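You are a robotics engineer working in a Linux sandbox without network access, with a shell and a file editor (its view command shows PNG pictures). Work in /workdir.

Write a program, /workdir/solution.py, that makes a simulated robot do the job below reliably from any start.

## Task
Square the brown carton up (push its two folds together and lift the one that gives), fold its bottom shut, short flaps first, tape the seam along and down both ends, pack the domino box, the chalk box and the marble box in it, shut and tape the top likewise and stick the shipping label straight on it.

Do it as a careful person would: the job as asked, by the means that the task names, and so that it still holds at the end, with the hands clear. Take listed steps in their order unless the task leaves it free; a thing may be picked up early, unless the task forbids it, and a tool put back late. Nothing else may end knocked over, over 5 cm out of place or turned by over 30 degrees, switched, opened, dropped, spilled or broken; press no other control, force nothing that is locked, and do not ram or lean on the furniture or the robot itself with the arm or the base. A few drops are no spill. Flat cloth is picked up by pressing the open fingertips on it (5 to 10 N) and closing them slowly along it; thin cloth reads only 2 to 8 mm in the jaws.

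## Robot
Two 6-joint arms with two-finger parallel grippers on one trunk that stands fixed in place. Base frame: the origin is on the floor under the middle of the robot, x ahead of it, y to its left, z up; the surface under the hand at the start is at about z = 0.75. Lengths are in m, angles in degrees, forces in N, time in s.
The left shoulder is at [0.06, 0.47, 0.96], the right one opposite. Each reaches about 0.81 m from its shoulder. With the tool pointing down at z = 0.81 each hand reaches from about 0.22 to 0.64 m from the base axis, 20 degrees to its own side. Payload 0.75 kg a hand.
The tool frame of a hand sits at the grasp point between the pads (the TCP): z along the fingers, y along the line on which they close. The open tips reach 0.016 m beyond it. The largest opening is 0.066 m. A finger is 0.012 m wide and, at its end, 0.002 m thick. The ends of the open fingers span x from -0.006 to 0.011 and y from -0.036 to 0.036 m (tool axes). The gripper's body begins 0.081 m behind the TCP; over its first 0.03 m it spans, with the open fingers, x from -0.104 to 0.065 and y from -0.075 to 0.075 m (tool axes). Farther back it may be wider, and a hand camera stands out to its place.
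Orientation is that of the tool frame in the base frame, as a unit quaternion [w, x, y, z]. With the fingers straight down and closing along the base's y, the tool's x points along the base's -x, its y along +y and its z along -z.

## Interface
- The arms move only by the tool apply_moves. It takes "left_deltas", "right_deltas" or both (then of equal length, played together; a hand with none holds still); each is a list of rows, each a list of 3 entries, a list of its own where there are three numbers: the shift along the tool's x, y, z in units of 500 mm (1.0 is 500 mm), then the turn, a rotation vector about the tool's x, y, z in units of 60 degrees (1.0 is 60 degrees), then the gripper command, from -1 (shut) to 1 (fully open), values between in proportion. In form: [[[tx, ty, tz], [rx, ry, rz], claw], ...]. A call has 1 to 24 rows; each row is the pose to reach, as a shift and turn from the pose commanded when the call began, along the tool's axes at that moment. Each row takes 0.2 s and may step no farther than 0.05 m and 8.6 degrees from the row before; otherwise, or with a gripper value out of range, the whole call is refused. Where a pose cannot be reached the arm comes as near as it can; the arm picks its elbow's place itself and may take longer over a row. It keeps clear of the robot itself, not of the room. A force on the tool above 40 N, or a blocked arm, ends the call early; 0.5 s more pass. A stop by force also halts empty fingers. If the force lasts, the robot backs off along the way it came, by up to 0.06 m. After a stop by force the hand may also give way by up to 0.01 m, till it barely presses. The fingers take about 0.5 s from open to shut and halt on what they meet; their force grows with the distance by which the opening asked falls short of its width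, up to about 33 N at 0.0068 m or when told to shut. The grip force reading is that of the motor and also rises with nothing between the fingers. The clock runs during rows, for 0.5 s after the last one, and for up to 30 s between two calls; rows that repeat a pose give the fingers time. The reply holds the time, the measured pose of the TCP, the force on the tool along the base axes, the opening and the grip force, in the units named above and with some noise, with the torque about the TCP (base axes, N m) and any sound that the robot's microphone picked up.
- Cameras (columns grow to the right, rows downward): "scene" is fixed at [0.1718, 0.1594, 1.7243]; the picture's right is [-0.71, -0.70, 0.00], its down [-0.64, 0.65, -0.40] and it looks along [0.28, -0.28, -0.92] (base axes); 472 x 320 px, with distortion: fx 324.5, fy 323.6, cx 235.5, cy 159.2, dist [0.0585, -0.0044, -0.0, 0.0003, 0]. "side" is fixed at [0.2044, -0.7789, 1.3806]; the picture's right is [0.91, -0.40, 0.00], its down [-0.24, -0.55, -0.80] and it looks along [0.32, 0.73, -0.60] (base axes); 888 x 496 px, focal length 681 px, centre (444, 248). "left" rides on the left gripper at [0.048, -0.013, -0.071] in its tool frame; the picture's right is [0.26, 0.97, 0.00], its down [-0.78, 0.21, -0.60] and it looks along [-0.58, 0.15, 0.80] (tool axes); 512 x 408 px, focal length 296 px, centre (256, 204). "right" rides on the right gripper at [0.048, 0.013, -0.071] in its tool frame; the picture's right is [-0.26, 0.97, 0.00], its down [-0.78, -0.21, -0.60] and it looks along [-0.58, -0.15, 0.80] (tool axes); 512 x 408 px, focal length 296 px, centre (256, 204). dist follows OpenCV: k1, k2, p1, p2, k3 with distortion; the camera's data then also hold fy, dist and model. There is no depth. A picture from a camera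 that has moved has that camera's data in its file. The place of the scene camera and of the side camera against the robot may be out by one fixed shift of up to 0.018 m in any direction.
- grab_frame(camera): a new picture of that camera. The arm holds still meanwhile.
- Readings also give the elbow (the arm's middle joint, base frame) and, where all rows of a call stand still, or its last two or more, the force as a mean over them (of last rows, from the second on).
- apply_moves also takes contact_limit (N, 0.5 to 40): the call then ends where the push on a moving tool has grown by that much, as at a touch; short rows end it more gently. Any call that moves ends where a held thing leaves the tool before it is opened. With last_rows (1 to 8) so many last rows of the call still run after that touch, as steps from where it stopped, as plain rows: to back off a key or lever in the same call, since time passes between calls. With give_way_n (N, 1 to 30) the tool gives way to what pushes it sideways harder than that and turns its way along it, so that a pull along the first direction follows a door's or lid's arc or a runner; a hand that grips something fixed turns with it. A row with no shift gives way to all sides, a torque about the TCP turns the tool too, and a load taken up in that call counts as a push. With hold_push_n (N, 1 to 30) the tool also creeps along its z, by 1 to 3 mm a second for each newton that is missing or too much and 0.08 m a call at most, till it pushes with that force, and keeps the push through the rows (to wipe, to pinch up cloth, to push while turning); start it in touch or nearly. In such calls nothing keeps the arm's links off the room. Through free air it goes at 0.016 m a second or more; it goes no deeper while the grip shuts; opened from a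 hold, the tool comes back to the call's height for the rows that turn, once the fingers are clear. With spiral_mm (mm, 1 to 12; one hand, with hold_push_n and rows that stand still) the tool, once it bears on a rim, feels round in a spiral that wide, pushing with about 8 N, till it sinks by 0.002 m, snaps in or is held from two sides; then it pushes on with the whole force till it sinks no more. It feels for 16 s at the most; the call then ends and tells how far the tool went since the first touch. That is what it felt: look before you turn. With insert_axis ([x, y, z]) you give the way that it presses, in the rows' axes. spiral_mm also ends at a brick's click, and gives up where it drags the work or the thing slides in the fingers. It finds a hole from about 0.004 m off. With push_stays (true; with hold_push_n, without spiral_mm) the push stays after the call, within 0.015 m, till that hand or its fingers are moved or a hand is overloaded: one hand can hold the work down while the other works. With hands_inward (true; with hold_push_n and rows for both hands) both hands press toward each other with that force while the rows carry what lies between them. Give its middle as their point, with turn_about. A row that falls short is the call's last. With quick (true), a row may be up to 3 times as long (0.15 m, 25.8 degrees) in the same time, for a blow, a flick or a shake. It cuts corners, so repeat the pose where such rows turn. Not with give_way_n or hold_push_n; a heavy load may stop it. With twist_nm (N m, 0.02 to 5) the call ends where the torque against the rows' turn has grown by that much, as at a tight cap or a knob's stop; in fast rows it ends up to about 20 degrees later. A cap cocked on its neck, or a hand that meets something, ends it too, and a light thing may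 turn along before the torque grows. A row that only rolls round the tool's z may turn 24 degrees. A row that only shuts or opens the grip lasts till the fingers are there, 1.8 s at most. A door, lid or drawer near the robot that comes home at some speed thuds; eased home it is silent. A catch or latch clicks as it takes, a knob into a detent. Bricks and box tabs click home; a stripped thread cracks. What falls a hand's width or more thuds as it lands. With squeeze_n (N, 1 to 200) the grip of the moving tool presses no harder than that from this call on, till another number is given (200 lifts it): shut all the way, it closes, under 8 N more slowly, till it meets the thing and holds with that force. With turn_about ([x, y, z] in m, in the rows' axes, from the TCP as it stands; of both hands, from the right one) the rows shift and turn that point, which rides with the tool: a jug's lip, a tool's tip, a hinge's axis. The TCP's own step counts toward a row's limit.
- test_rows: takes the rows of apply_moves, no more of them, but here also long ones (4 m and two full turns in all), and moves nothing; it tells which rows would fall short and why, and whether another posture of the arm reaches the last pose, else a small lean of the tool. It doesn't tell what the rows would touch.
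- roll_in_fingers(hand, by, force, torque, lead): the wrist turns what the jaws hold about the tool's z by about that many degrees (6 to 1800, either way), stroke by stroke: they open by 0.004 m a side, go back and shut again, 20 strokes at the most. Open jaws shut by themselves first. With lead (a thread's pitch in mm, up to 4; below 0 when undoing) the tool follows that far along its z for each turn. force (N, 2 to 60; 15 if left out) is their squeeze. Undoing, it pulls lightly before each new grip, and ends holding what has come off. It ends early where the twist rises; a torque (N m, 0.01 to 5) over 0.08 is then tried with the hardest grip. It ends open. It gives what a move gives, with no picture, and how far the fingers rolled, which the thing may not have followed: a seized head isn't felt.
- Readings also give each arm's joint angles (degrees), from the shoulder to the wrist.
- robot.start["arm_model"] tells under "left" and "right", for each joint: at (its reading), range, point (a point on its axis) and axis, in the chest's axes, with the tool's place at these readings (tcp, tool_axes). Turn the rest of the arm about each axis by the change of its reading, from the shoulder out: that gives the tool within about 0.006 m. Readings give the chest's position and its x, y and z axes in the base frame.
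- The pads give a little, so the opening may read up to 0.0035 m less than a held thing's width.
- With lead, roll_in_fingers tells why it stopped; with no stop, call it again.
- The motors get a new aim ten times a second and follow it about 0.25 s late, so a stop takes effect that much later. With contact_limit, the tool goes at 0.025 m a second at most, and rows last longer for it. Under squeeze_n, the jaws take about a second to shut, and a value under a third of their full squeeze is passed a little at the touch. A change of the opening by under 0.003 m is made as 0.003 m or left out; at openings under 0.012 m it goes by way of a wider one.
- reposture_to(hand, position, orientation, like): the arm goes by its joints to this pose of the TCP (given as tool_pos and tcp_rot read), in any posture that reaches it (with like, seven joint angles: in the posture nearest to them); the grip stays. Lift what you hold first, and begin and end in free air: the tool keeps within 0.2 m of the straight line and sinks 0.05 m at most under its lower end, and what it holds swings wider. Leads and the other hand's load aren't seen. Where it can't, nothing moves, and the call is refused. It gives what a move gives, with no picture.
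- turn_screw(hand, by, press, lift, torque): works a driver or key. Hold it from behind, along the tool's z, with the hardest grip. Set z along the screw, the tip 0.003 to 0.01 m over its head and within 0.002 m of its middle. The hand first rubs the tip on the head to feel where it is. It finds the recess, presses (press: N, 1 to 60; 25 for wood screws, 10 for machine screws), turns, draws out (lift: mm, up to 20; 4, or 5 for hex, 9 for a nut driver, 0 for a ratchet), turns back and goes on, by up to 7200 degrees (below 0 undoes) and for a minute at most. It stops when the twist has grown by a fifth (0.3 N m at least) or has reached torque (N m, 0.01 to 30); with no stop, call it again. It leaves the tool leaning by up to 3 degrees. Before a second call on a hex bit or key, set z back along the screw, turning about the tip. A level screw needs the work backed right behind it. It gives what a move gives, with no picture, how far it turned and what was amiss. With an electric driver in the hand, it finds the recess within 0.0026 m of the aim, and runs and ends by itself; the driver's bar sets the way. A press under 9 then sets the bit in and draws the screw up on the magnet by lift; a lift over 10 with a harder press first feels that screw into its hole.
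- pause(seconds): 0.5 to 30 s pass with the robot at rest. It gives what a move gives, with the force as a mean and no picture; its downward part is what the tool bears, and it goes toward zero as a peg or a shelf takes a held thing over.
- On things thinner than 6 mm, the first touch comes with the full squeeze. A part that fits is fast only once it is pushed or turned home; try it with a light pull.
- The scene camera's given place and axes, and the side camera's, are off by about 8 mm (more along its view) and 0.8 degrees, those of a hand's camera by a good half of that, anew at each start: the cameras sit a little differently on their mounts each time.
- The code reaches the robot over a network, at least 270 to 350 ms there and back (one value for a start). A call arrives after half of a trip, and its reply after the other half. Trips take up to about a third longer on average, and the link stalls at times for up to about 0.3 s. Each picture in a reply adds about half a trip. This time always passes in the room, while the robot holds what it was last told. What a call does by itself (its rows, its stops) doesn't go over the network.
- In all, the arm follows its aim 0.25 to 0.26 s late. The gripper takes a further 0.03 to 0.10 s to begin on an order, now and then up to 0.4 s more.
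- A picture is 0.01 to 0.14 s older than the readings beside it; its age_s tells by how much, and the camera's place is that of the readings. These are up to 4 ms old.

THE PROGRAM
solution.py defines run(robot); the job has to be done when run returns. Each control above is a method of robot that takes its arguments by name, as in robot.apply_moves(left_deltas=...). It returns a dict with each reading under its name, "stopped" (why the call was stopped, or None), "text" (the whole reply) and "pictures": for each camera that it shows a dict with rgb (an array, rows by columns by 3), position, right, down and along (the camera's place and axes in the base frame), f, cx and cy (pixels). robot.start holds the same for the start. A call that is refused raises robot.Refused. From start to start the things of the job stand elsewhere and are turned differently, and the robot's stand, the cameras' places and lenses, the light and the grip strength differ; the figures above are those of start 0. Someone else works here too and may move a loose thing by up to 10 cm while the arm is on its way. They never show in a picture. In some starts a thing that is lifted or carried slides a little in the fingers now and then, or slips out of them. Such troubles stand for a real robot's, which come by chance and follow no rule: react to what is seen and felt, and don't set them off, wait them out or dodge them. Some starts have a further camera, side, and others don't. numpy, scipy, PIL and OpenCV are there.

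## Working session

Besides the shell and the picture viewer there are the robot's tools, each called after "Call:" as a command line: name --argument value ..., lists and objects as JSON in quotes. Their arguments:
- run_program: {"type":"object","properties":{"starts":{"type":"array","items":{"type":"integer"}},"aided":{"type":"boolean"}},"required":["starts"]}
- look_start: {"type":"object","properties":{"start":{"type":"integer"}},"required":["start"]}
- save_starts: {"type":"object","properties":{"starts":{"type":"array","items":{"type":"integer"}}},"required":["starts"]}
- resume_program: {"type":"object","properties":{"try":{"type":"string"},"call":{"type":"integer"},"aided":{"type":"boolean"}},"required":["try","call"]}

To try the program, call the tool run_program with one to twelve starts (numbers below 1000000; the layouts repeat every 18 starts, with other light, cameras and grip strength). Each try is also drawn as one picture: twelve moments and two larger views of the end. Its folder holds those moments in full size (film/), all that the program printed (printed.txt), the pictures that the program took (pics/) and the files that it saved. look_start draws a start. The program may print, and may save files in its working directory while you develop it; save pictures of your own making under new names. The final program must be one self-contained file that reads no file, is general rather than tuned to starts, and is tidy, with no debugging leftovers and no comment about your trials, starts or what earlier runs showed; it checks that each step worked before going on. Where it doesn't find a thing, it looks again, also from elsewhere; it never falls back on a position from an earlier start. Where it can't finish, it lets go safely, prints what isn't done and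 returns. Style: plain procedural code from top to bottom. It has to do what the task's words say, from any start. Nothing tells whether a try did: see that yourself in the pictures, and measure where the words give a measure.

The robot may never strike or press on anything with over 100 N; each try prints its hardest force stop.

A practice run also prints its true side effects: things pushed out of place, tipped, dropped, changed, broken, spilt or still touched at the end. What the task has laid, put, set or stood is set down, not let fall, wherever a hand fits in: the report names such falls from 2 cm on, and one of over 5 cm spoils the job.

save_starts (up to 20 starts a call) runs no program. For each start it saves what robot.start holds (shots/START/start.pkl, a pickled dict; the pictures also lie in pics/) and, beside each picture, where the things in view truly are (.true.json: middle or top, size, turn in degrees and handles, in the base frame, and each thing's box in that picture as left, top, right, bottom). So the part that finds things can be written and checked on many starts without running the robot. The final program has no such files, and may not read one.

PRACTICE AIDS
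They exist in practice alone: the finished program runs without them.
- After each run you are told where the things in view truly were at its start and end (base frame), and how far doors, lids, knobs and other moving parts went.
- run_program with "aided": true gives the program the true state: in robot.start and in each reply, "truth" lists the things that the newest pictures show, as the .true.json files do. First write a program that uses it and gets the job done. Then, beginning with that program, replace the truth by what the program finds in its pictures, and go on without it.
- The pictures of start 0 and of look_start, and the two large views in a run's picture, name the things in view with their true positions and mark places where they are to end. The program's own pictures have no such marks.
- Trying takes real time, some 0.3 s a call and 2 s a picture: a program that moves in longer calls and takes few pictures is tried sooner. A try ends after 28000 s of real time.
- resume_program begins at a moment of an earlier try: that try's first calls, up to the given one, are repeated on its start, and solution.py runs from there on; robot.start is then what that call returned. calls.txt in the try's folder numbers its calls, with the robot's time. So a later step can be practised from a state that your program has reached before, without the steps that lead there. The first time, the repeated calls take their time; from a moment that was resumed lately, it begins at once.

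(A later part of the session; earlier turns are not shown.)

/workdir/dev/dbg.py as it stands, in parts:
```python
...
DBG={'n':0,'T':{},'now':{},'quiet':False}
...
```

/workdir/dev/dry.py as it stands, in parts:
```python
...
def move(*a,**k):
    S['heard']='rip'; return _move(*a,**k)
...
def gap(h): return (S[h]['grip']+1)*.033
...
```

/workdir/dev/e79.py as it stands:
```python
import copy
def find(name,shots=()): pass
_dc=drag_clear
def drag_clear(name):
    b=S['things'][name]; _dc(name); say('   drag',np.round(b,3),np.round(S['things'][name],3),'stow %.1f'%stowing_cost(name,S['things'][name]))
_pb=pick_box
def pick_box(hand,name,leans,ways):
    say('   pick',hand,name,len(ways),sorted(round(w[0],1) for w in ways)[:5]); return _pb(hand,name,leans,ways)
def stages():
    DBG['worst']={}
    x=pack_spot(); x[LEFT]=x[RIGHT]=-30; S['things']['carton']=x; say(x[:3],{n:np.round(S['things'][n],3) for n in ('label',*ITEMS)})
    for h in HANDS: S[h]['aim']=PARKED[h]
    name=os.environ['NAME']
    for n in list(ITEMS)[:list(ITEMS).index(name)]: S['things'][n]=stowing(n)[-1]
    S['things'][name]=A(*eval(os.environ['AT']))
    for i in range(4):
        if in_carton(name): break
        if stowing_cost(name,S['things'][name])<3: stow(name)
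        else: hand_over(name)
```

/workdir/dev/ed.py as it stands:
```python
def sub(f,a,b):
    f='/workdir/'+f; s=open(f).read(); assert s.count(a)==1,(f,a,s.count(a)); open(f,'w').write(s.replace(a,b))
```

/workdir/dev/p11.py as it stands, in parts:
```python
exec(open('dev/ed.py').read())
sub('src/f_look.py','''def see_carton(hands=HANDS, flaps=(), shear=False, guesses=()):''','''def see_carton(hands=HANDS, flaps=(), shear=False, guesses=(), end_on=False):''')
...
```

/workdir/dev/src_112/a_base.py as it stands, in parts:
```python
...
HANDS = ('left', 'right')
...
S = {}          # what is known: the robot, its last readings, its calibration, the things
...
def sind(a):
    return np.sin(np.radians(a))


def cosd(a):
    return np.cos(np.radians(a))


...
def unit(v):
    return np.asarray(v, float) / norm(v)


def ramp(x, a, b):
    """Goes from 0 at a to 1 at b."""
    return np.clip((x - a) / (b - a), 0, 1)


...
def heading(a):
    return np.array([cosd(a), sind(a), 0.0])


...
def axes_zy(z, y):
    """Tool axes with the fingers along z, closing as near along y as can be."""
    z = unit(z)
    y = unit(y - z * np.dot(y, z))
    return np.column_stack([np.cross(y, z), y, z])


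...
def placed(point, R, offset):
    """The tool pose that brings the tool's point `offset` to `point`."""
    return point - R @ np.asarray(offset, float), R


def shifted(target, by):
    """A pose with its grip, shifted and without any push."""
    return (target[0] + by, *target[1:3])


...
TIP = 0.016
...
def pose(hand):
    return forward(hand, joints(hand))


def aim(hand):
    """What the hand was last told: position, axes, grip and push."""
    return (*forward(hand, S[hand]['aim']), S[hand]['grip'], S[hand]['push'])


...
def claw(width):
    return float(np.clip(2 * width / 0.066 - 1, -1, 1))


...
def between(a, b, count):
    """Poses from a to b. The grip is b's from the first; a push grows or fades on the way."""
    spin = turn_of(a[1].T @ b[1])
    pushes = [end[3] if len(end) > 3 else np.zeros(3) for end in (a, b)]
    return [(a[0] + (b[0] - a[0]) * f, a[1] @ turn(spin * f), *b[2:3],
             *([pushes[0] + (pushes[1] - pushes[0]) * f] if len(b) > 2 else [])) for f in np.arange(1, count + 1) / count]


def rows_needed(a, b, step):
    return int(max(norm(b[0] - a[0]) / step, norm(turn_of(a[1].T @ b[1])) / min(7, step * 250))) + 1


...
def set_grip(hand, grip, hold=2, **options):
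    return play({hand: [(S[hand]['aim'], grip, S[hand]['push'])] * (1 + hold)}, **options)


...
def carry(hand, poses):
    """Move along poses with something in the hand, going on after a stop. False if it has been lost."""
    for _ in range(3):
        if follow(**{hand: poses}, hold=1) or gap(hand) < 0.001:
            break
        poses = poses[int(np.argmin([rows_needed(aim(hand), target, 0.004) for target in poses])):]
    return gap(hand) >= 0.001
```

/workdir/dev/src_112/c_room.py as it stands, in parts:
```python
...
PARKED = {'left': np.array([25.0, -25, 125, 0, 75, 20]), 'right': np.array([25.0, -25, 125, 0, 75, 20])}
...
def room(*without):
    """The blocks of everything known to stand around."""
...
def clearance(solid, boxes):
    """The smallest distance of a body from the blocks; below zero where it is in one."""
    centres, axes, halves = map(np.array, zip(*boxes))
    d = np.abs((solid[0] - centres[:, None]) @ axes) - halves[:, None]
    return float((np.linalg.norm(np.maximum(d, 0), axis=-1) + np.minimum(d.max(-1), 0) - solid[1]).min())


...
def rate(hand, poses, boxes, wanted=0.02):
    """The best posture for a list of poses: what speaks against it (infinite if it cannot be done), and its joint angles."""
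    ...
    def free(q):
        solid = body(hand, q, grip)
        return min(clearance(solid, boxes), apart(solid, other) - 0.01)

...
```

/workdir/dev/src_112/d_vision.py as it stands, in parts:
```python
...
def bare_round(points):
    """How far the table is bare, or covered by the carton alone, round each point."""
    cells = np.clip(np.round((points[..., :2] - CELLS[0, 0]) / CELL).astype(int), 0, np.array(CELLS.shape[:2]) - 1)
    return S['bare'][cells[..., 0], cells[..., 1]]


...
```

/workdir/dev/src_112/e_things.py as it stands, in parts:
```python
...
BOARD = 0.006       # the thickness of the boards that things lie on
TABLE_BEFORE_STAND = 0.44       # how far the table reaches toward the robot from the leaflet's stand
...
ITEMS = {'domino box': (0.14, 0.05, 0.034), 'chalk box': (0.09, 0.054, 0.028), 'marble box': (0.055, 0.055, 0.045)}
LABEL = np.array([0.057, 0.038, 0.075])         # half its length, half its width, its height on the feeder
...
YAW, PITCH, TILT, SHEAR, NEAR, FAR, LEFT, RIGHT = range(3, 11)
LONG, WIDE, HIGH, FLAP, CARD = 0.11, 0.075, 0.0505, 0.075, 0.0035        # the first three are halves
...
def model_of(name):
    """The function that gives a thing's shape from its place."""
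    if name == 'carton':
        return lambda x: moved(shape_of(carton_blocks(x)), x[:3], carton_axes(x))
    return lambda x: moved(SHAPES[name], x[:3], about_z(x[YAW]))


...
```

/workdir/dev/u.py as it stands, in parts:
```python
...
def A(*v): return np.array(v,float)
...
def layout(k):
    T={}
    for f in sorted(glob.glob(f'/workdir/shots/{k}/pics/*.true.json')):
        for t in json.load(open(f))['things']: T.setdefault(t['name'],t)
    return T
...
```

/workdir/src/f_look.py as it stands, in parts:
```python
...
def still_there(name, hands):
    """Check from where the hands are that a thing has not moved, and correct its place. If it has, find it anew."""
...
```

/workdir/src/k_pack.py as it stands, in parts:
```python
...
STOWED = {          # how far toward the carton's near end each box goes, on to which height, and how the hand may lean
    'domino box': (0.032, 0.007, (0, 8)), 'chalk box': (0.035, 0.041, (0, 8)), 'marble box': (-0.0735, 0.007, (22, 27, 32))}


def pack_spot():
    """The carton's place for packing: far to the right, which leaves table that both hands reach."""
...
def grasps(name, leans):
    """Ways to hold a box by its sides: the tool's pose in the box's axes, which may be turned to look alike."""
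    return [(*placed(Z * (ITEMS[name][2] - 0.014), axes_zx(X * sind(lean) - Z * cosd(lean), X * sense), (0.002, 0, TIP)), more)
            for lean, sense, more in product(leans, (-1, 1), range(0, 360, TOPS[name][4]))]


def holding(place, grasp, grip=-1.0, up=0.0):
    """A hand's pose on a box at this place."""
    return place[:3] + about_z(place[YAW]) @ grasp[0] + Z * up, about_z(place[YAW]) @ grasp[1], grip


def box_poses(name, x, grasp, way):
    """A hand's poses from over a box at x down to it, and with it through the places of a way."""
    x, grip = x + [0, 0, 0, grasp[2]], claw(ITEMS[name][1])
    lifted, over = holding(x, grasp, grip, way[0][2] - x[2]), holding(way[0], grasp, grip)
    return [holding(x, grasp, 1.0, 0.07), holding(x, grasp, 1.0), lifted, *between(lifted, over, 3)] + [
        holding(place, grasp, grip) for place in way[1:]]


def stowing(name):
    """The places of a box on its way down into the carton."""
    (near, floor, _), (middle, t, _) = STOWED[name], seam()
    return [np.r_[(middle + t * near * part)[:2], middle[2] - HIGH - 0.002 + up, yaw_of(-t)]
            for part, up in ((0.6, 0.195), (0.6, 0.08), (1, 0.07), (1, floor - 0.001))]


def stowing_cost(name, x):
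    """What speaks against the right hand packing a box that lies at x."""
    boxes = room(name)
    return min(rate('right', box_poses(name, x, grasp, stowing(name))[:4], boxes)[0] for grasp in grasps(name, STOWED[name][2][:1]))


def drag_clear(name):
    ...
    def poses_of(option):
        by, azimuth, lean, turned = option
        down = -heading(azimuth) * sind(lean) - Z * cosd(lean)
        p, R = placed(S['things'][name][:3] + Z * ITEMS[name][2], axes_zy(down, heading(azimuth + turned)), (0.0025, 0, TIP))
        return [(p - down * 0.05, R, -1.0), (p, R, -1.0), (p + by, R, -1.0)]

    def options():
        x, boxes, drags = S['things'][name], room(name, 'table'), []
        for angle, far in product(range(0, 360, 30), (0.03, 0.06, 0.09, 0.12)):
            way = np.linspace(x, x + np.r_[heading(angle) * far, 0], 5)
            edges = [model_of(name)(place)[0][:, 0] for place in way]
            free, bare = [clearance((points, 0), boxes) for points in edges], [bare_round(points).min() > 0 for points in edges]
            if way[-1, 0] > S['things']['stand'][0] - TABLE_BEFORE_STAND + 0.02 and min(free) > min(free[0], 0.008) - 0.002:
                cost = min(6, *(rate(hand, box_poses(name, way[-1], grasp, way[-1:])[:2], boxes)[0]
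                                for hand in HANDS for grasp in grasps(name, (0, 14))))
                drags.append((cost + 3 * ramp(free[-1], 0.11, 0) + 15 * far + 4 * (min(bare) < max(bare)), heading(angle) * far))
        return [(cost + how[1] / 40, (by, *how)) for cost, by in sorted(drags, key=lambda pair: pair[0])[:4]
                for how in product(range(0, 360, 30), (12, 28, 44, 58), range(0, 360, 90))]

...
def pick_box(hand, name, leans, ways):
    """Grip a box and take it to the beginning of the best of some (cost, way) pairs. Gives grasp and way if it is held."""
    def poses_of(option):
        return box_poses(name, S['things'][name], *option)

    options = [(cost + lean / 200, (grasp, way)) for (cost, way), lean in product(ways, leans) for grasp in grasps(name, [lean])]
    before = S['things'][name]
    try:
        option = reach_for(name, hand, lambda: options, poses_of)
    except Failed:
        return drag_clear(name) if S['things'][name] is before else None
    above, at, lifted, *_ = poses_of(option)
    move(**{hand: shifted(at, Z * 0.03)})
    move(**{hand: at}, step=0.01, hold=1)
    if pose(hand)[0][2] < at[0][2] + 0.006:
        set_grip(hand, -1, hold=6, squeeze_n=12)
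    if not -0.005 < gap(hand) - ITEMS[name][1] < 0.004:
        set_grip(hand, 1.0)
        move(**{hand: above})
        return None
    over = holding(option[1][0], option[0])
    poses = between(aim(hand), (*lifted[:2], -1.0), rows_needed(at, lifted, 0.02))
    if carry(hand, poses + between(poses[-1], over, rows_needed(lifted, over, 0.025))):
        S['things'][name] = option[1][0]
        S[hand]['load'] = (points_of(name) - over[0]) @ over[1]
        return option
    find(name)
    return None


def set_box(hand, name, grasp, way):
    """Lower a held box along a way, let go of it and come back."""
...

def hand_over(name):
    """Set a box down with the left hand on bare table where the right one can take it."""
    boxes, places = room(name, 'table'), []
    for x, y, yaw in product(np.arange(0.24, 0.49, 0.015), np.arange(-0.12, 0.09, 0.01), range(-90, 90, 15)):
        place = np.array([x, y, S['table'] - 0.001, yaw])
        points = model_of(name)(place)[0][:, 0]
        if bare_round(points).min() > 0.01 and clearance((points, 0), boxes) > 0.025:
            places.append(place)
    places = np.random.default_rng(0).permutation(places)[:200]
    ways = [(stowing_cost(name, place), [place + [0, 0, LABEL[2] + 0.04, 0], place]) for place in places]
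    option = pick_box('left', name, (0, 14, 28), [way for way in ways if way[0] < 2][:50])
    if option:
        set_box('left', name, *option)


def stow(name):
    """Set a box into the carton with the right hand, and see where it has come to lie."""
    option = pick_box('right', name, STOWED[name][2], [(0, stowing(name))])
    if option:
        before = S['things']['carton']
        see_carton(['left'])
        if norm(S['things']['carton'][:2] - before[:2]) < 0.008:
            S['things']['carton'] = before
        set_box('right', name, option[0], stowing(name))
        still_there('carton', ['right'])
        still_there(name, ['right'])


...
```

```bash
cd /workdir && cat > dev/e80.py <<'EOF'
def stages():
    DBG['worst']={}
    for fl in (-27,-35):
        x=pack_spot(); x[LEFT]=x[RIGHT]=fl; S['things']['carton']=x; T=dict(S['things']); out=[]
        for h in HANDS: S[h]['aim']=PARKED[h]
        for name in ITEMS:
            boxes, places = room(name, 'table'), []
            for px, y, yaw in product(np.arange(0.24, 0.49, 0.015), np.arange(-0.12, 0.09, 0.01), range(-90, 90, 15)):
                place = np.array([px, y, S['table'] - 0.001, yaw])
                points = model_of(name)(place)[0][:, 0]
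                if bare_round(points).min() > 0.01 and clearance((points, 0), boxes) > 0.025:
                    places.append(place)
            n=len(places); places = np.random.default_rng(0).permutation(places)[:200]
            c=np.array([stowing_cost(name,p) for p in places]); out.append('%d: <2:%d <3:%d <5:%d min %.1f'%(n,(c<2).sum(),(c<3).sum(),(c<5).sum(),c.min() if len(c) else 99))
            S['things'][name]=stowing(name)[-1]
        say('  ',fl,np.round(x[:2],3),' | '.join(out)); S['things']=T
EOF
set -- $(cat dev/all.txt); python dev/dry.py e80.py ${@:1:9} > /tmp/d1.txt 2>&1 & 
cd /workdir; set -- $(cat dev/all.txt); python dev/dry.py e80.py ${@:10:9} > /tmp/d2.txt 2>&1; wait; cat /tmp/d1.txt /tmp/d2.txt | grep -v 'robot time'
```

```text
101_start54
   -27 [ 0.395 -0.26 ] 1345: <2:72 <3:81 <5:87 min 0.1 | 2060: <2:63 <3:71 <5:74 min 0.8 | 2522: <2:143 <3:150 <5:158 min 0.1
   -35 [ 0.395 -0.26 ] 1345: <2:67 <3:69 <5:74 min 0.1 | 2060: <2:49 <3:49 <5:64 min 0.8 | 2522: <2:123 <3:129 <5:150 min 0.1
101_start55
   -27 [ 0.395 -0.19 ] 1794: <2:15 <3:17 <5:21 min 0.2 | 2365: <2:12 <3:14 <5:17 min 0.9 | 2702: <2:62 <3:65 <5:76 min 0.1
   -35 [ 0.395 -0.19 ] 1794: <2:12 <3:14 <5:17 min 0.2 | 2365: <2:9 <3:11 <5:15 min 0.9 | 2702: <2:53 <3:55 <5:71 min 0.1
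101_start56
   -27 [ 0.395 -0.26 ] 987: <2:62 <3:71 <5:79 min 0.1 | 1598: <2:60 <3:64 <5:71 min 0.8 | 1994: <2:132 <3:146 <5:151 min 0.1
   -35 [ 0.395 -0.26 ] 987: <2:54 <3:54 <5:62 min 0.1 | 1598: <2:51 <3:51 <5:60 min 0.8 | 1994: <2:108 <3:118 <5:137 min 0.1
101_start57
   -27 [ 0.395 -0.25 ] 1351: <2:36 <3:39 <5:46 min 0.1 | 1978: <2:38 <3:42 <5:46 min 0.9 | 2382: <2:112 <3:123 <5:129 min 0.1
   -35 [ 0.395 -0.25 ] 1351: <2:34 <3:34 <5:36 min 0.1 | 1978: <2:33 <3:34 <5:38 min 0.9 | 2382: <2:103 <3:104 <5:115 min 0.1
098_start40
   -27 [ 0.395 -0.26 ] 849: <2:53 <3:63 <5:68 min 0.1 | 1375: <2:42 <3:49 <5:56 min 0.8 | 1746: <2:121 <3:128 <5:137 min 0.1
   -35 [ 0.395 -0.26 ] 849: <2:41 <3:42 <5:53 min 0.1 | 1375: <2:35 <3:35 <5:42 min 0.9 | 1746: <2:102 <3:109 <5:126 min 0.1
101_start59
   -27 [ 0.415 -0.26 ] 142: <2:4 <3:6 <5:6 min 0.2 | 459: <2:1 <3:8 <5:10 min 1.9 | 704: <2:45 <3:56 <5:68 min 0.1
   -35 [ 0.415 -0.26 ] 142: <2:2 <3:2 <5:4 min 1.1 | 459: <2:0 <3:0 <5:1 min 4.9 | 704: <2:27 <3:34 <5:52 min 0.1
101_start60
   -27 [ 0.395 -0.25 ] 2551: <2:36 <3:40 <5:43 min 0.1 | 3032: <2:45 <3:50 <5:53 min 0.9 | 3318: <2:126 <3:131 <5:139 min 0.1
   -35 [ 0.395 -0.25 ] 2551: <2:32 <3:32 <5:36 min 0.1 | 3032: <2:42 <3:42 <5:45 min 0.9 | 3318: <2:116 <3:122 <5:133 min 0.1
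098_start43
   -27 [ 0.395 -0.26 ] 1246: <2:59 <3:63 <5:71 min 0.1 | 1831: <2:42 <3:46 <5:50 min 0.9 | 2272: <2:126 <3:137 <5:145 min 0.1
   -35 [ 0.395 -0.26 ] 1246: <2:55 <3:55 <5:59 min 0.1 | 1831: <2:36 <3:36 <5:42 min 0.9 | 2272: <2:114 <3:117 <5:129 min 0.1
101_start44
   -27 [ 0.395 -0.23 ] 1714: <2:10 <3:13 <5:13 min 0.1 | 2173: <2:10 <3:12 <5:15 min 0.9 | 2418: <2:91 <3:95 <5:95 min 0.1
   -35 [ 0.395 -0.23 ] 1714: <2:7 <3:7 <5:10 min 0.2 | 2173: <2:9 <3:9 <5:10 min 0.9 | 2418: <2:81 <3:83 <5:92 min 0.1
101_start45
   -27 [ 0.395 -0.26 ] 1672: <2:76 <3:83 <5:90 min 0.1 | 2330: <2:60 <3:63 <5:72 min 0.8 | 2906: <2:149 <3:151 <5:161 min 0.1
   -35 [ 0.395 -0.26 ] 1672: <2:64 <3:65 <5:77 min 0.1 | 2330: <2:57 <3:57 <5:60 min 0.8 | 2906: <2:135 <3:144 <5:157 min 0.1
101_start46
   -27 [ 0.397 -0.26 ] 1181: <2:29 <3:34 <5:36 min 0.1 | 1677: <2:28 <3:34 <5:39 min 0.9 | 2076: <2:114 <3:119 <5:123 min 0.1
   -35 [ 0.397 -0.26 ] 1181: <2:23 <3:23 <5:29 min 0.1 | 1677: <2:24 <3:24 <5:28 min 0.9 | 2076: <2:105 <3:107 <5:117 min 0.1
101_start47
   -27 [ 0.395 -0.26 ] 425: <2:11 <3:19 <5:19 min 0.1 | 1037: <2:33 <3:47 <5:54 min 0.8 | 1444: <2:97 <3:109 <5:123 min 0.1
   -35 [ 0.395 -0.26 ] 425: <2:8 <3:8 <5:11 min 0.1 | 1037: <2:18 <3:19 <5:34 min 0.8 | 1444: <2:79 <3:88 <5:106 min 0.1
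097_start30
   -27 [ 0.395 -0.26 ] 763: <2:42 <3:49 <5:56 min 0.1 | 1243: <2:42 <3:46 <5:51 min 0.9 | 1568: <2:116 <3:124 <5:129 min 0.1
   -35 [ 0.395 -0.26 ] 763: <2:31 <3:31 <5:42 min 0.1 | 1243: <2:31 <3:31 <5:42 min 0.9 | 1568: <2:100 <3:103 <5:120 min 0.1
101_start49
   -27 [ 0.395 -0.26 ] 351: <2:13 <3:23 <5:23 min 0.1 | 942: <2:29 <3:41 <5:53 min 0.8 | 1312: <2:97 <3:109 <5:121 min 0.1
   -35 [ 0.395 -0.26 ] 351: <2:10 <3:10 <5:13 min 0.1 | 942: <2:15 <3:15 <5:29 min 0.9 | 1312: <2:74 <3:86 <5:106 min 0.1
097_start14
   -27 [ 0.395 -0.26 ] 1232: <2:65 <3:73 <5:80 min 0.1 | 1889: <2:64 <3:75 <5:82 min 0.8 | 2380: <2:134 <3:142 <5:160 min 0.1
   -35 [ 0.395 -0.26 ] 1232: <2:51 <3:55 <5:67 min 0.1 | 1889: <2:57 <3:57 <5:64 min 0.8 | 2380: <2:117 <3:126 <5:147 min 0.1
097_start15
   -27 [ 0.395 -0.26 ] 2803: <2:72 <3:77 <5:81 min 0.1 | 3539: <2:57 <3:67 <5:70 min 0.8 | 4040: <2:135 <3:142 <5:148 min 0.1
   -35 [ 0.395 -0.26 ] 2803: <2:64 <3:64 <5:74 min 0.1 | 3539: <2:50 <3:56 <5:63 min 0.8 | 4040: <2:126 <3:127 <5:144 min 0.1
097_start16
   -27 [ 0.395 -0.26 ] 1843: <2:67 <3:74 <5:80 min 0.1 | 2527: <2:76 <3:84 <5:90 min 0.8 | 3094: <2:135 <3:145 <5:155 min 0.1
   -35 [ 0.395 -0.26 ] 1843: <2:56 <3:56 <5:67 min 0.1 | 2527: <2:68 <3:74 <5:83 min 0.8 | 3094: <2:127 <3:133 <5:148 min 0.1
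101_start53
   -27 [ 0.395 -0.26 ] 364: <2:7 <3:11 <5:11 min 0.8 | 941: <2:7 <3:21 <5:35 min 0.9 | 1410: <2:86 <3:94 <5:113 min 0.1
   -35 [ 0.395 -0.26 ] 364: <2:4 <3:4 <5:7 min 1.0 | 941: <2:3 <3:3 <5:10 min 1.0 | 1410: <2:70 <3:78 <5:101 min 0.1
```

```bash
cd /workdir && python - <<'EOF'
exec(open('dev/ed.py').read())
s=open('src/k_pack.py').read()
a=s.index('def hand_over'); b=s.index('def stow(')
s=s[:a]+'''def hand_over(name):
    """Set a box down with the left hand where the right one can take it: on bare table, or else flat on the board."""
    boxes, ways = room(name, 'table'), []
    grid = product(np.arange(0.24, 0.49, 0.015), np.arange(-0.12, 0.09, 0.01), [S['table'] - 0.001], range(-90, 90, 15))
    for place in np.random.default_rng(0).permutation(list(grid)):
        points = model_of(name)(place)[0][:, 0]
        on_board = bare_round(0.6 * points + 0.4 * place[:3]).max() == 0 and on_table(place)
        if len(ways) < 50 and (on_board or bare_round(points).min() > 0.01) and clearance((points, 0), boxes) > 0.025:
            place[2] += BOARD * on_board
            cost = stowing_cost(name, place)
            ways += [(cost + on_board, [place + OVER_FEEDER, place])] if cost < 2 else []
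    option = pick_box('left', name, (0, 14, 28), ways)
    if option:
        set_box('left', name, *option)


'''+s[b:]
open('src/k_pack.py','w').write(s)
sub('src/k_pack.py','''(22, 27, 32))}
''','''(22, 27, 32))}
OVER_FEEDER = np.array([0, 0, LABEL[2] + 0.04, 0])
''')
sub('src/k_pack.py','''def drag_clear(name):''','''def on_table(x):
    """True if a box at x keeps well away from the table's near edge."""
    return x[0] > S['things']['stand'][0] - TABLE_BEFORE_STAND + 0.035


def drag_clear(name):''')
sub('src/k_pack.py','''            if way[-1, 0] > S['things']['stand'][0] - TABLE_BEFORE_STAND + 0.02 and min(free) > min(free[0], 0.008) - 0.002:
                cost = min(6, *(rate(hand, box_poses(name, way[-1], grasp, way[-1:])[:2], boxes)[0]
                                for hand in HANDS for grasp in grasps(name, (0, 14))))
''','''            if on_table(way[-1]) and min(free) > min(free[0], 0.008) - 0.002:
                lifts = [box_poses(name, way[-1], grasp, [way[-1] + OVER_FEEDER])[:3] for grasp in grasps(name, (0, 14))]
                cost = min(6, stowing_cost(name, way[-1]), *(0.5 + rate('left', poses, boxes)[0] for poses in lifts))
''')
sub('src/k_pack.py','pair[0])[:4]','pair[0])[:8]')
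EOF
NAME='chalk box' AT='0.354,-0.106,0.753,54' python dev/dry.py e79.py 101_start59:survey1; NAME='domino box' AT='0.466,-0.007,0.753,55.573' python dev/dry.py e79.py 101_start56:survey1;  NAME='chalk box' AT='0.497,-0.123,0.751,17' python dev/dry.py e79.py 101_start57:survey1; NAME='chalk box' AT='0.47,-0.12,0.751,1' python dev/dry.py e79.py 101_start44:survey1
```

```text
101_start59
[ 0.4153 -0.26    0.8054] {'label': array([0.635, 0.098, 0.763, 6.758]), 'domino box': array([ 0.422,  0.073,  0.759, 93.512]), 'chalk box': array([  0.513,   0.059,   0.759, 100.679]), 'marble box': array([ 0.506,  0.168,  0.759, 13.865])}
   pick left chalk box 0 []
   drag [ 0.354 -0.106  0.753 54.   ] [ 0.354  0.014  0.753 54.   ] stow inf
   pick left chalk box 0 []
   drag [ 0.354  0.014  0.753 54.   ] [ 0.384  0.014  0.753 54.   ] stow inf
   pick left chalk box 0 []
   drag [ 0.384  0.014  0.753 54.   ] [ 0.358  0.029  0.753 54.   ] stow inf
   pick left chalk box 0 []
   drag [ 0.358  0.029  0.753 54.   ] [ 0.384  0.014  0.753 54.   ] stow inf
    ok, robot time 40 cpu 51
101_start56
[ 0.395  -0.26    0.8056] {'label': array([ 0.537,  0.123,  0.762, -0.997]), 'domino box': array([ 0.323,  0.127,  0.759, 86.127]), 'chalk box': array([ 0.413,  0.101,  0.759, 92.855]), 'marble box': array([0.42, 0.21, 0.76, 6.51])}
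   pick left domino box 50 [np.float64(0.1), np.float64(0.1), np.float64(0.1), np.float64(0.1), np.float64(0.1)]
   drag [ 0.466 -0.007  0.753 55.573] [ 0.388 -0.052  0.753 55.573] stow 0.2
   pick right domino box 1 [0]
       right domino box [ 0.363 -0.26   0.759  0.   ] lean 0 camera -1
    ok, robot time 52 cpu 5
101_start57
[ 0.395 -0.25   0.804] {'label': array([0.612, 0.194, 0.76 , 5.126]), 'domino box': array([ 0.4  ,  0.172,  0.757, 92.531]), 'chalk box': array([ 0.492,  0.156,  0.757, 99.51 ]), 'marble box': array([ 0.486,  0.266,  0.758, 13.666])}
   pick left chalk box 50 [np.float64(0.8), np.float64(0.8), np.float64(0.9), np.float64(0.9), np.float64(0.9)]
    FAILED [('hand_over', 161), ('pick_box', 18), ('pick_box', 8), ('pick_box', 118), ('drag_clear', 5), ('drag_clear', 99), ('reach_for', 154), ('choose', 116)] the left arm has no room or no reach
101_start44
[ 0.395 -0.23   0.803] {'label': array([0.582, 0.249, 0.758, 0.823]), 'domino box': array([ 0.367,  0.245,  0.757, 87.928]), 'chalk box': array([ 0.457,  0.221,  0.757, 95.028]), 'marble box': array([0.462, 0.332, 0.756, 9.043])}
   pick left chalk box 50 [np.float64(0.9), np.float64(0.9), np.float64(0.9), np.float64(0.9), np.float64(0.9)]
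    FAILED [('hand_over', 161), ('pick_box', 18), ('pick_box', 8), ('pick_box', 118), ('drag_clear', 5), ('drag_clear', 99), ('reach_for', 154), ('choose', 116)] the left arm has no room or no reach
```

```bash
cd /workdir && cat > dev/e81.py <<'EOF'
def stages():
    DBG['worst']={}
    x=pack_spot(); x[LEFT]=x[RIGHT]=-33; S['things']['carton']=x; say(x[:3],S['things']['stand'],S['table'])
    for h in HANDS: S[h]['aim']=PARKED[h]
    name='chalk box'; S['things']['domino box']=stowing('domino box')[-1]
    ys=np.arange(0.06,-0.13,-0.01); say('      '+' '.join('%4.0f'%(y*1000) for y in ys))
    xs=np.arange(0.45,0.28,-0.015)
    for px in xs: say('%.3f '%px+' '.join('%4.0f'%(bare_round(A(px,y,0))*1000) for y in ys))
    for px in xs: say('%.3f '%px+' '.join('%4.1f'%min(9.9,min(stowing_cost(name,A(px,y,S['table'],yaw)) for yaw in range(-90,90,30))) for y in ys))
EOF
python dev/dry.py e81.py 101_start59:survey1; python - <<'EOF'
exec(open('/workdir/dev/u.py').read())
T=layout(5)
for n in T: 
    if 'flap' not in n and 'wall' not in n: print(n,{k:v for k,v in T[n].items() if k in('centre','size','yaw','top')})
EOF
```

```text
101_start59
[ 0.4153 -0.26    0.8054] [ 0.7503 -0.3109  0.7529  4.755 ] 0.7529399906855594
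        60   50   40   30   20   10   -0  -10  -20  -30  -40  -50  -60  -70  -80  -90 -100 -110 -120
0.450    0    0    0    0    0    0    0    4   15   23   34   42   53   61   73   80   88   99  111
0.435    0    0    0    0    0    0    0    4   15   23   34   42   53   61   73   80   88   99  111
0.420    0    0    0    0    0    0    0    0   11   19   31   38   50   57   69   76   84   96  107
0.405    0    0    0    0    0    0    0    0   11   19   31   38   50   57   69   76   84   92   92
0.390    0    0    0    0    0    0    0    0    8   15   27   34   46   53   65   73   76   76   76
0.375    0    0    0    0    0    0    0    0    8   15   27   34   46   53   65   65   65   65   65
0.360    0    0    0    0    0    0    0    0    8   15   27   34   46   50   50   50   50   50   50
0.345    0    0    0    0    0    4    4    4    9   17   28   34   34   34   34   34   34   34   34
0.330   11   11   15   15   15   17   18   18   18   18   18   18   18   18   18   18   18   18   18
0.315    6    6    6    6    6    6    6    6    6    6    6    6    6    6    6    6    6    6    6
0.300    0    0    0    0    0    0    0    0    0    0    0    0    0    0    0    0    0    0    0
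0.285    0    0    0    0    0    0    0    0    0    0    0    0    0    0    0    0    0    0    0
0.450  9.9  9.9  9.9  9.9  9.9  9.9  9.9  9.9  9.9  9.9  9.9  9.9  9.9  9.9  9.9  9.9  9.9  9.9  9.9
0.435  9.9  9.9  9.9  9.9  9.9  9.9  9.9  9.9  9.9  9.9  9.9  9.9  4.5  4.7  9.9  9.9  9.9  9.9  9.9
0.420  9.9  9.9  9.9  9.9  9.9  9.9  9.9  9.9  9.9  9.9  9.9  1.0  0.9  4.5  9.9  9.9  9.9  9.9  9.9
0.405  9.9  9.9  9.9  9.9  9.9  9.9  9.9  9.9  9.9  9.9  0.8  0.7  0.9  4.5  9.9  9.9  9.9  9.9  9.9
0.390  9.9  9.9  9.9  9.9  9.9  9.9  9.9  9.9  9.9  0.8  0.7  0.7  0.9  4.5  9.9  9.9  9.9  9.9  9.9
0.375  9.9  9.9  9.9  9.9  9.9  9.9  9.9  9.9  0.8  0.7  0.7  0.7  0.9  4.5  9.9  9.9  9.9  9.9  9.9
0.360  9.9  9.9  9.9  9.9  9.9  9.9  9.9  0.8  0.7  0.7  0.7  0.7  0.9  4.5  9.9  9.9  9.9  9.9  9.9
0.345  9.9  9.9  9.9  9.9  9.9  9.9  0.8  0.7  0.7  0.7  0.7  0.7  0.9  4.5  9.9  9.9  9.9  9.9  9.9
0.330  9.9  9.9  9.9  9.9  9.9  0.8  0.7  0.7  0.7  0.7  0.7  0.7  0.9  4.5  9.9  9.9  9.9  9.9  9.9
0.315  9.9  9.9  9.9  9.9  0.9  0.7  0.7  0.7  0.7  0.7  0.7  0.7  0.9  4.3  9.9  9.9  9.9  9.9  9.9
0.300  9.9  9.9  9.9  1.1  0.7  0.7  0.7  0.7  0.7  0.7  0.7  0.6  0.6  1.2  3.8  9.9  9.9  9.9  9.9
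0.285  9.9  9.9  9.9  0.7  0.7  0.7  0.7  0.7  0.7  0.7  0.7  0.6  0.6  0.6  2.5  9.9  9.9  9.9  9.9
    ok, robot time 0 cpu 13
brown carton {'centre': [0.494, -0.171, 0.752], 'size': [0.22, 0.101, 0.004], 'yaw': -60.0}
domino box {'centre': [0.432, 0.07, 0.773], 'size': [0.14, 0.05, 0.034], 'yaw': -87.0}
brown carton inside {'top': [0.455, -0.193, 0.828], 'size': [0.208, 0.138], 'yaw': -60.0}
chalk box {'centre': [0.524, 0.055, 0.77], 'size': [0.09, 0.054, 0.028], 'yaw': -80.0}
marble box {'centre': [0.517, 0.164, 0.778], 'size': [0.055, 0.055, 0.045], 'yaw': -76.0}
shipping label {'centre': [0.645, 0.093, 0.831], 'size': [0.076, 0.114, 0.0], 'yaw': -84.0}
black packing board {'centre': [0.542, 0.117, 0.753], 'size': [0.24, 0.4, 0.006], 'yaw': -84.0}
```

View /workdir/shots/5/pics/000_scene.png

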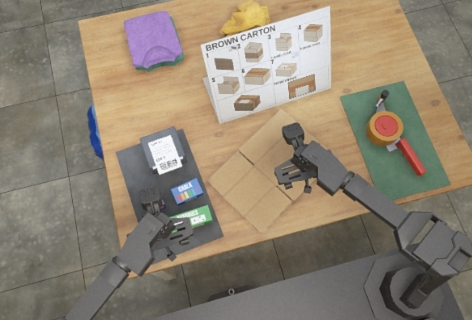

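```bash
cd /workdir && cat > dev/e80.py <<'EOF'
PULL=[0]
def box_poses(name, x, grasp, way):
    x, grip = x + [0, 0, 0, grasp[2]], claw(ITEMS[name][1])
    lifted, over = holding(x, grasp, grip, way[0][2] - x[2]), holding(way[0], grasp, grip)
    lifted=shifted(lifted,-X*PULL[0])
    return [holding(x, grasp, 1.0, 0.07), holding(x, grasp, 1.0), lifted, *between(lifted, over, 3)] + [
        holding(place, grasp, grip) for place in way[1:]]
def sc(name, x, n):
    boxes = room(name)
    return min(rate('right', box_poses(name, x, grasp, stowing(name))[:4], boxes)[0] for grasp in grasps(name, STOWED[name][2][:n]))
def stages():
    DBG['worst']={}
    x=pack_spot(); x[LEFT]=x[RIGHT]=-34; S['things']['carton']=x
    for h in HANDS: S[h]['aim']=PARKED[h]
    for name in list(ITEMS)[:2]:
        boxes, places,B = room(name, 'table'), [],[]
        for px, y, yaw in product(np.arange(0.24, 0.45, 0.015), np.arange(-0.10, 0.05, 0.01), range(-90, 90, 15)):
            place = np.array([px, y, S['table'] - 0.001, yaw])
            points = model_of(name)(place)[0][:, 0]
            ob=bare_round(0.6 * points + 0.4 * place[:3]).max() == 0 and on_table(place)
            if (ob or bare_round(points).min() > 0.003) and clearance((points, 0), boxes) > 0.025:
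                places.append(place); B.append(-1 if ob else bare_round(points).min())
        k=np.random.default_rng(0).permutation(len(places))[:500]; f=len(places)/len(k); places=np.array(places)[k]; B=np.array(B)[k]; out=[]
        for n,pull in ((1,0),(2,0),(1,.05),(2,.05)):
            PULL[0]=pull; c=np.array([sc(name,p,n) for p in places])<2
            out.append('%d/%d/%d'%(f*(c&(B>.01)).sum(),f*(c&(B>0)).sum(),f*(c&(B<0)).sum()))
        say('  ',name,'  '.join(out))
        S['things'][name]=stowing(name)[-1]
EOF
python dev/dry.py e80.py 101_start59:survey1 101_start55:survey1 101_start47:survey1 > /tmp/d1.txt 2>&1 & 
cd /workdir; python dev/dry.py e80.py 101_start53:survey1 101_start44:survey1 101_start49:survey1 > /tmp/d2.txt 2>&1; wait; cat /tmp/d1.txt /tmp/d2.txt | grep -v 'robot time'
```

```text
101_start59
   domino box 2/4/0  4/6/0  4/6/0  4/6/19
   chalk box 0/11/0  2/24/5  3/24/2  7/45/74
101_start55
   domino box 87/87/0  204/204/0  236/236/0  386/386/0
   chalk box 132/132/0  271/271/0  296/296/0  501/501/0
101_start47
   domino box 33/78/0  42/129/0  39/89/0  43/135/15
   chalk box 105/218/0  189/314/14  117/254/19  211/357/84
101_start53
   domino box 6/12/4  8/16/4  8/16/4  8/18/4
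   chalk box 23/83/105  76/184/227  31/105/235  93/230/282
101_start44
   domino box 95/113/0  211/239/0  274/304/0  488/521/0
   chalk box 144/165/0  322/352/0  412/443/0  660/699/0
101_start49
   domino box 15/27/0  19/49/15  22/38/16  22/57/19
   chalk box 61/136/42  134/228/129  77/167/141  157/264/219
```

```bash
cd /workdir && python - <<'EOF'
exec(open('dev/ed.py').read())
sub('src/k_pack.py','''    lifted, over = holding(x, grasp, grip, way[0][2] - x[2]), holding(way[0], grasp, grip)
''','''    lifted = shifted(holding(x, grasp, grip, way[0][2] - x[2]), -X * 0.05 * ramp(x[0], 0.3, 0.35))
    over = holding(way[0], grasp, grip)
''')
sub('src/k_pack.py','grasps(name, STOWED[name][2][:1])','grasps(name, STOWED[name][2][:2])')
sub('src/k_pack.py','''    if pose(hand)[0][2] < at[0][2] + 0.006:
        set_grip(hand, -1, hold=6, squeeze_n=12)
    if not -0.005 < gap(hand) - ITEMS[name][1] < 0.004:
        set_grip(hand, 1.0)
        move(**{hand: above})
        return None
    over = holding(option[1][0], option[0])
    poses = between(aim(hand), (*lifted[:2], -1.0), rows_needed(at, lifted, 0.02))
    if carry(hand, poses + between(poses[-1], over, rows_needed(lifted, over, 0.025))):
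''','''    blocked = pose(hand)[0][2] > at[0][2] + 0.006
    if not blocked:
        set_grip(hand, -1, hold=6, squeeze_n=12)
    if not -0.005 < gap(hand) - ITEMS[name][1] < 0.004:
        set_grip(hand, 1.0)
        move(**{hand: above})
        return drag_clear(name) if blocked and still_there(name, [hand]) else None
    over, poses = holding(option[1][0], option[0]), [aim(hand)]
    for corner in (shifted(at, Z * 0.05), lifted, over):
        poses += between(poses[-1], (*corner[:2], -1.0), rows_needed(poses[-1], corner, 0.022))
    if carry(hand, poses[1:]):
''')
sub('src/k_pack.py','''        points = model_of(name)(place)[0][:, 0]
        on_board = bare_round(0.6 * points + 0.4 * place[:3]).max() == 0 and on_table(place)
        if len(ways) < 50 and (on_board or bare_round(points).min() > 0.01) and clearance((points, 0), boxes) > 0.025:
            place[2] += BOARD * on_board
            cost = stowing_cost(name, place)
            ways += [(cost + on_board, [place + OVER_FEEDER, place])] if cost < 2 else []
''','''        points = model_of(name)(place)[0][:, 0]
        bare, on_board = bare_round(points).min(), bare_round(0.6 * points + 0.4 * place[:3]).max() == 0 and on_table(place)
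        if len(ways) < 50 and (bare > 0 or on_board) and clearance((points, 0), boxes) > 0.025:
            place[2] += BOARD * on_board
            cost = stowing_cost(name, place)
            ways += [(cost + 0.8 * ramp(bare, 0.012, 0), [place + OVER_FEEDER, place])] if cost < 2 else []
''')
EOF
cat > dev/e81.py <<'EOF'
def stages():
    DBG['worst']={}
    x=pack_spot(); x[LEFT]=x[RIGHT]=-30; S['things']['carton']=x
    for h in HANDS: S[h]['aim']=PARKED[h]
    name='chalk box'; S['things']['domino box']=stowing('domino box')[-1]; S['things'][name]=A(*eval(os.environ['AT']))
    def poses_of(option):
        by, azimuth, lean, turned,off = option
        down = -heading(azimuth) * sind(lean) - Z * cosd(lean)
        p, R = placed(S['things'][name][:3] + Z * ITEMS[name][2]+off*Y, axes_zy(down, heading(azimuth + turned)), (0.0025, 0, TIP))
        return [(p - down * 0.05, R, -1.0), (p, R, -1.0), (p + by, R, -1.0)]
    full=room(name); ne=[b for b in full if not np.allclose(b[2],A(LONG,.01,.035))]
    for tag,boxes in (('all',full),('no eaves',ne)):
      for off in (0,0.012):
       for by in (Y*.06,-X*.06,A(-.06,.06,0)):
        say(tag,off,by,[min((round(rate(h,poses_of((by,*how,off)),boxes)[0],1),how) for how in product(range(0,360,15),(12,20,28,36,44,58,70),range(0,360,45))) for h in HANDS])
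EOF
AT='0.497,-0.123,0.751,17' python dev/dry.py e81.py 101_start57:survey1 >/tmp/d1.txt & cd /workdir; AT='0.47,-0.12,0.751,1' python dev/dry.py e81.py 101_start44:survey1; wait; cat /tmp/d1.txt
```

```text
101_start44
all 0 [0.   0.06 0.  ] [(np.float64(1.2), (105, 58, 0)), (inf, (0, 12, 0))]
all 0 [-0.06 -0.   -0.  ] [(np.float64(1.3), (105, 58, 0)), (inf, (0, 12, 0))]
all 0 [-0.06  0.06  0.  ] [(np.float64(1.2), (105, 58, 0)), (inf, (0, 12, 0))]
all 0.012 [0.   0.06 0.  ] [(np.float64(0.7), (105, 58, 270)), (inf, (0, 12, 0))]
all 0.012 [-0.06 -0.   -0.  ] [(np.float64(0.9), (105, 58, 270)), (inf, (0, 12, 0))]
all 0.012 [-0.06  0.06  0.  ] [(np.float64(0.7), (105, 58, 270)), (inf, (0, 12, 0))]
no eaves 0 [0.   0.06 0.  ] [(np.float64(0.7), (105, 58, 270)), (np.float64(5.6), (150, 44, 135))]
no eaves 0 [-0.06 -0.   -0.  ] [(np.float64(0.9), (105, 44, 135)), (np.float64(3.7), (135, 58, 270))]
no eaves 0 [-0.06  0.06  0.  ] [(np.float64(0.7), (105, 58, 270)), (np.float64(3.9), (135, 36, 225))]
no eaves 0.012 [0.   0.06 0.  ] [(np.float64(0.6), (105, 44, 0)), (np.float64(4.4), (150, 44, 225))]
no eaves 0.012 [-0.06 -0.   -0.  ] [(np.float64(0.6), (105, 44, 0)), (np.float64(0.9), (135, 44, 45))]
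no eaves 0.012 [-0.06  0.06  0.  ] [(np.float64(0.7), (105, 44, 0)), (np.float64(2.5), (135, 44, 90))]
    ok, robot time 0 cpu 25
101_start57
all 0 [0.   0.06 0.  ] [(inf, (0, 12, 0)), (inf, (0, 12, 0))]
all 0 [-0.06 -0.   -0.  ] [(inf, (0, 12, 0)), (np.float64(4.7), (135, 58, 270))]
all 0 [-0.06  0.06  0.  ] [(inf, (0, 12, 0)), (inf, (0, 12, 0))]
all 0.012 [0.   0.06 0.  ] [(np.float64(0.9), (120, 44, 0)), (inf, (0, 12, 0))]
all 0.012 [-0.06 -0.   -0.  ] [(np.float64(1.0), (120, 44, 0)), (np.float64(3.5), (135, 44, 90))]
all 0.012 [-0.06  0.06  0.  ] [(np.float64(1.1), (105, 58, 270)), (inf, (0, 12, 0))]
no eaves 0 [0.   0.06 0.  ] [(inf, (0, 12, 0)), (np.float64(3.9), (150, 36, 315))]
no eaves 0 [-0.06 -0.   -0.  ] [(inf, (0, 12, 0)), (np.float64(0.4), (135, 44, 45))]
no eaves 0 [-0.06  0.06  0.  ] [(inf, (0, 12, 0)), (np.float64(1.1), (135, 44, 45))]
no eaves 0.012 [0.   0.06 0.  ] [(np.float64(0.9), (120, 44, 0)), (np.float64(1.5), (150, 44, 90))]
no eaves 0.012 [-0.06 -0.   -0.  ] [(np.float64(0.9), (120, 44, 315)), (np.float64(0.4), (135, 36, 45))]
no eaves 0.012 [-0.06  0.06  0.  ] [(np.float64(1.1), (105, 58, 270)), (np.float64(0.7), (150, 44, 90))]
    ok, robot time 0 cpu 22
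```

```bash
cd /workdir && python - <<'EOF'
exec(open('dev/ed.py').read())
sub('src/k_pack.py','''        p, R = placed(S['things'][name][:3] + Z * ITEMS[name][2], axes_zy(down, heading(azimuth + turned)), (0.0025, 0, TIP))
''','''        p, R = placed(S['things'][name][:3] + Z * ITEMS[name][2] + unit(by) * 0.012,
                      axes_zy(down, heading(azimuth + turned)), (0.0025, 0, TIP))
''')
sub('src/k_pack.py','product(range(0, 360, 30), (12, 28, 44, 58), range(0, 360, 90))','product(range(0, 360, 15), (12, 28, 44, 58), range(0, 360, 90))')
EOF
set -- $(cat dev/all.txt); N=9 timeout 560 python dev/dry.py e78.py $2 $3 $4 $5 > /tmp/d1.txt 2>&1 & 
cd /workdir; set -- $(cat dev/all.txt); N=9 SEED=1 timeout 560 python dev/dry.py e78.py ${6} ${9} ${18} ${12} > /tmp/d2.txt 2>&1; wait; cat /tmp/d1.txt /tmp/d2.txt | grep -v 'lean\|robot time' | grep -v 'ok loops [123] drags [01] cpu [0-9]* {}' | cut -c1-230; cat /tmp/d1.txt /tmp/d2.txt | grep -c loops
```

```text
101_start55
   chalk box [ 0.222 -0.14   0.749 49.571] c 10 NOT IN loops 8 drags 9 cpu 157 {}
   marble box [ 0.405  0.249  0.755 27.477] c 26 ok loops 2 drags 0 cpu 8 {'l:label': (0, 'pick_box:123')}
101_start56
   domino box [ 0.355  0.087  0.759 97.61 ] c 3 ok loops 3 drags 2 cpu 22 {}
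   domino box [ 0.466 -0.007  0.753 55.573] c 18 NOT IN loops 8 drags 9 cpu 56 {}
101_start57
098_start40
   marble box [ 0.556  0.154  0.758 38.296] c 4 ok loops 2 drags 0 cpu 5 {'l:label': (1, 'pick_box:123')}
101_start59
   domino box [ 0.455  0.011  0.759 95.992] c 9 ok loops 2 drags 0 cpu 7 {'l:chalk box': (4, 'pick_box:123')}
   marble box [0.574 0.153 0.759 3.626] c 4 ok loops 2 drags 0 cpu 6 {'l:label': (3, 'pick_box:123')}
   marble box [ 0.568  0.095  0.759 35.618] c 7 ok loops 2 drags 0 cpu 4 {'l:label': (1, 'pick_box:123')}
101_start44
   marble box [ 0.499  0.274  0.756 32.778] c 22 ok loops 2 drags 0 cpu 6 {'l:label': (5, 'pick_box:123')}
101_start53
   marble box [0.397 0.087 0.756 9.496] c 11 ok loops 2 drags 0 cpu 6 {'l:label': (1, 'pick_box:123')}
101_start47
72
```

```bash
cd /workdir && NAME='chalk box' AT='0.222,-0.14,0.749,49.571' python dev/dry.py e79.py 101_start55:survey1 > /tmp/d1.txt & cd /workdir; NAME='domino box' AT='0.466,-0.007,0.753,55.573' python dev/dry.py e79.py 101_start56:survey1; wait; cat /tmp/d1.txt
```

```text
101_start56
[ 0.395  -0.26    0.8056] {'label': array([ 0.537,  0.123,  0.762, -0.997]), 'domino box': array([ 0.323,  0.127,  0.759, 86.127]), 'chalk box': array([ 0.413,  0.101,  0.759, 92.855]), 'marble box': array([0.42, 0.21, 0.76, 6.51])}
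   pick left domino box 50 [np.float64(0.1), np.float64(0.1), np.float64(0.1), np.float64(0.1), np.float64(0.1)]
   drag [ 0.466 -0.007  0.753 55.573] [ 0.44  -0.022  0.753 55.573] stow 0.0
   pick right domino box 1 [0]
   drag [ 0.44  -0.022  0.753 55.573] [ 0.47  -0.022  0.753 55.573] stow 0.2
   pick right domino box 1 [0]
   drag [ 0.47  -0.022  0.753 55.573] [ 0.44  -0.022  0.753 55.573] stow 0.0
   pick right domino box 1 [0]
   drag [ 0.44  -0.022  0.753 55.573] [ 0.47  -0.022  0.753 55.573] stow 0.2
    ok, robot time 37 cpu 27
101_start55
[ 0.395  -0.19    0.8019] {'label': array([  0.489,   0.223,   0.756, 354.838]), 'domino box': array([ 0.276,  0.244,  0.756, 81.291]), 'chalk box': array([ 0.362,  0.21 ,  0.755, 88.328]), 'marble box': array([0.378, 0.319, 0.755, 3.043])}
   pick left chalk box 50 [np.float64(0.9), np.float64(0.9), np.float64(0.9), np.float64(0.9), np.float64(0.9)]
   drag [ 0.222 -0.14   0.749 49.571] [ 0.222 -0.17   0.749 49.571] stow inf
   pick left chalk box 50 [np.float64(0.8), np.float64(0.8), np.float64(0.8), np.float64(0.9), np.float64(0.9)]
   drag [ 0.222 -0.17   0.749 49.571] [ 0.222 -0.2    0.749 49.571] stow inf
   pick left chalk box 50 [np.float64(0.8), np.float64(0.8), np.float64(0.8), np.float64(0.9), np.float64(0.9)]
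   drag [ 0.222 -0.2    0.749 49.571] [ 0.222 -0.23   0.749 49.571] stow inf
   pick left chalk box 50 [np.float64(0.8), np.float64(0.8), np.float64(0.8), np.float64(0.9), np.float64(0.9)]
   drag [ 0.222 -0.23   0.749 49.571] [ 0.222 -0.2    0.749 49.571] stow inf
    ok, robot time 37 cpu 73
```

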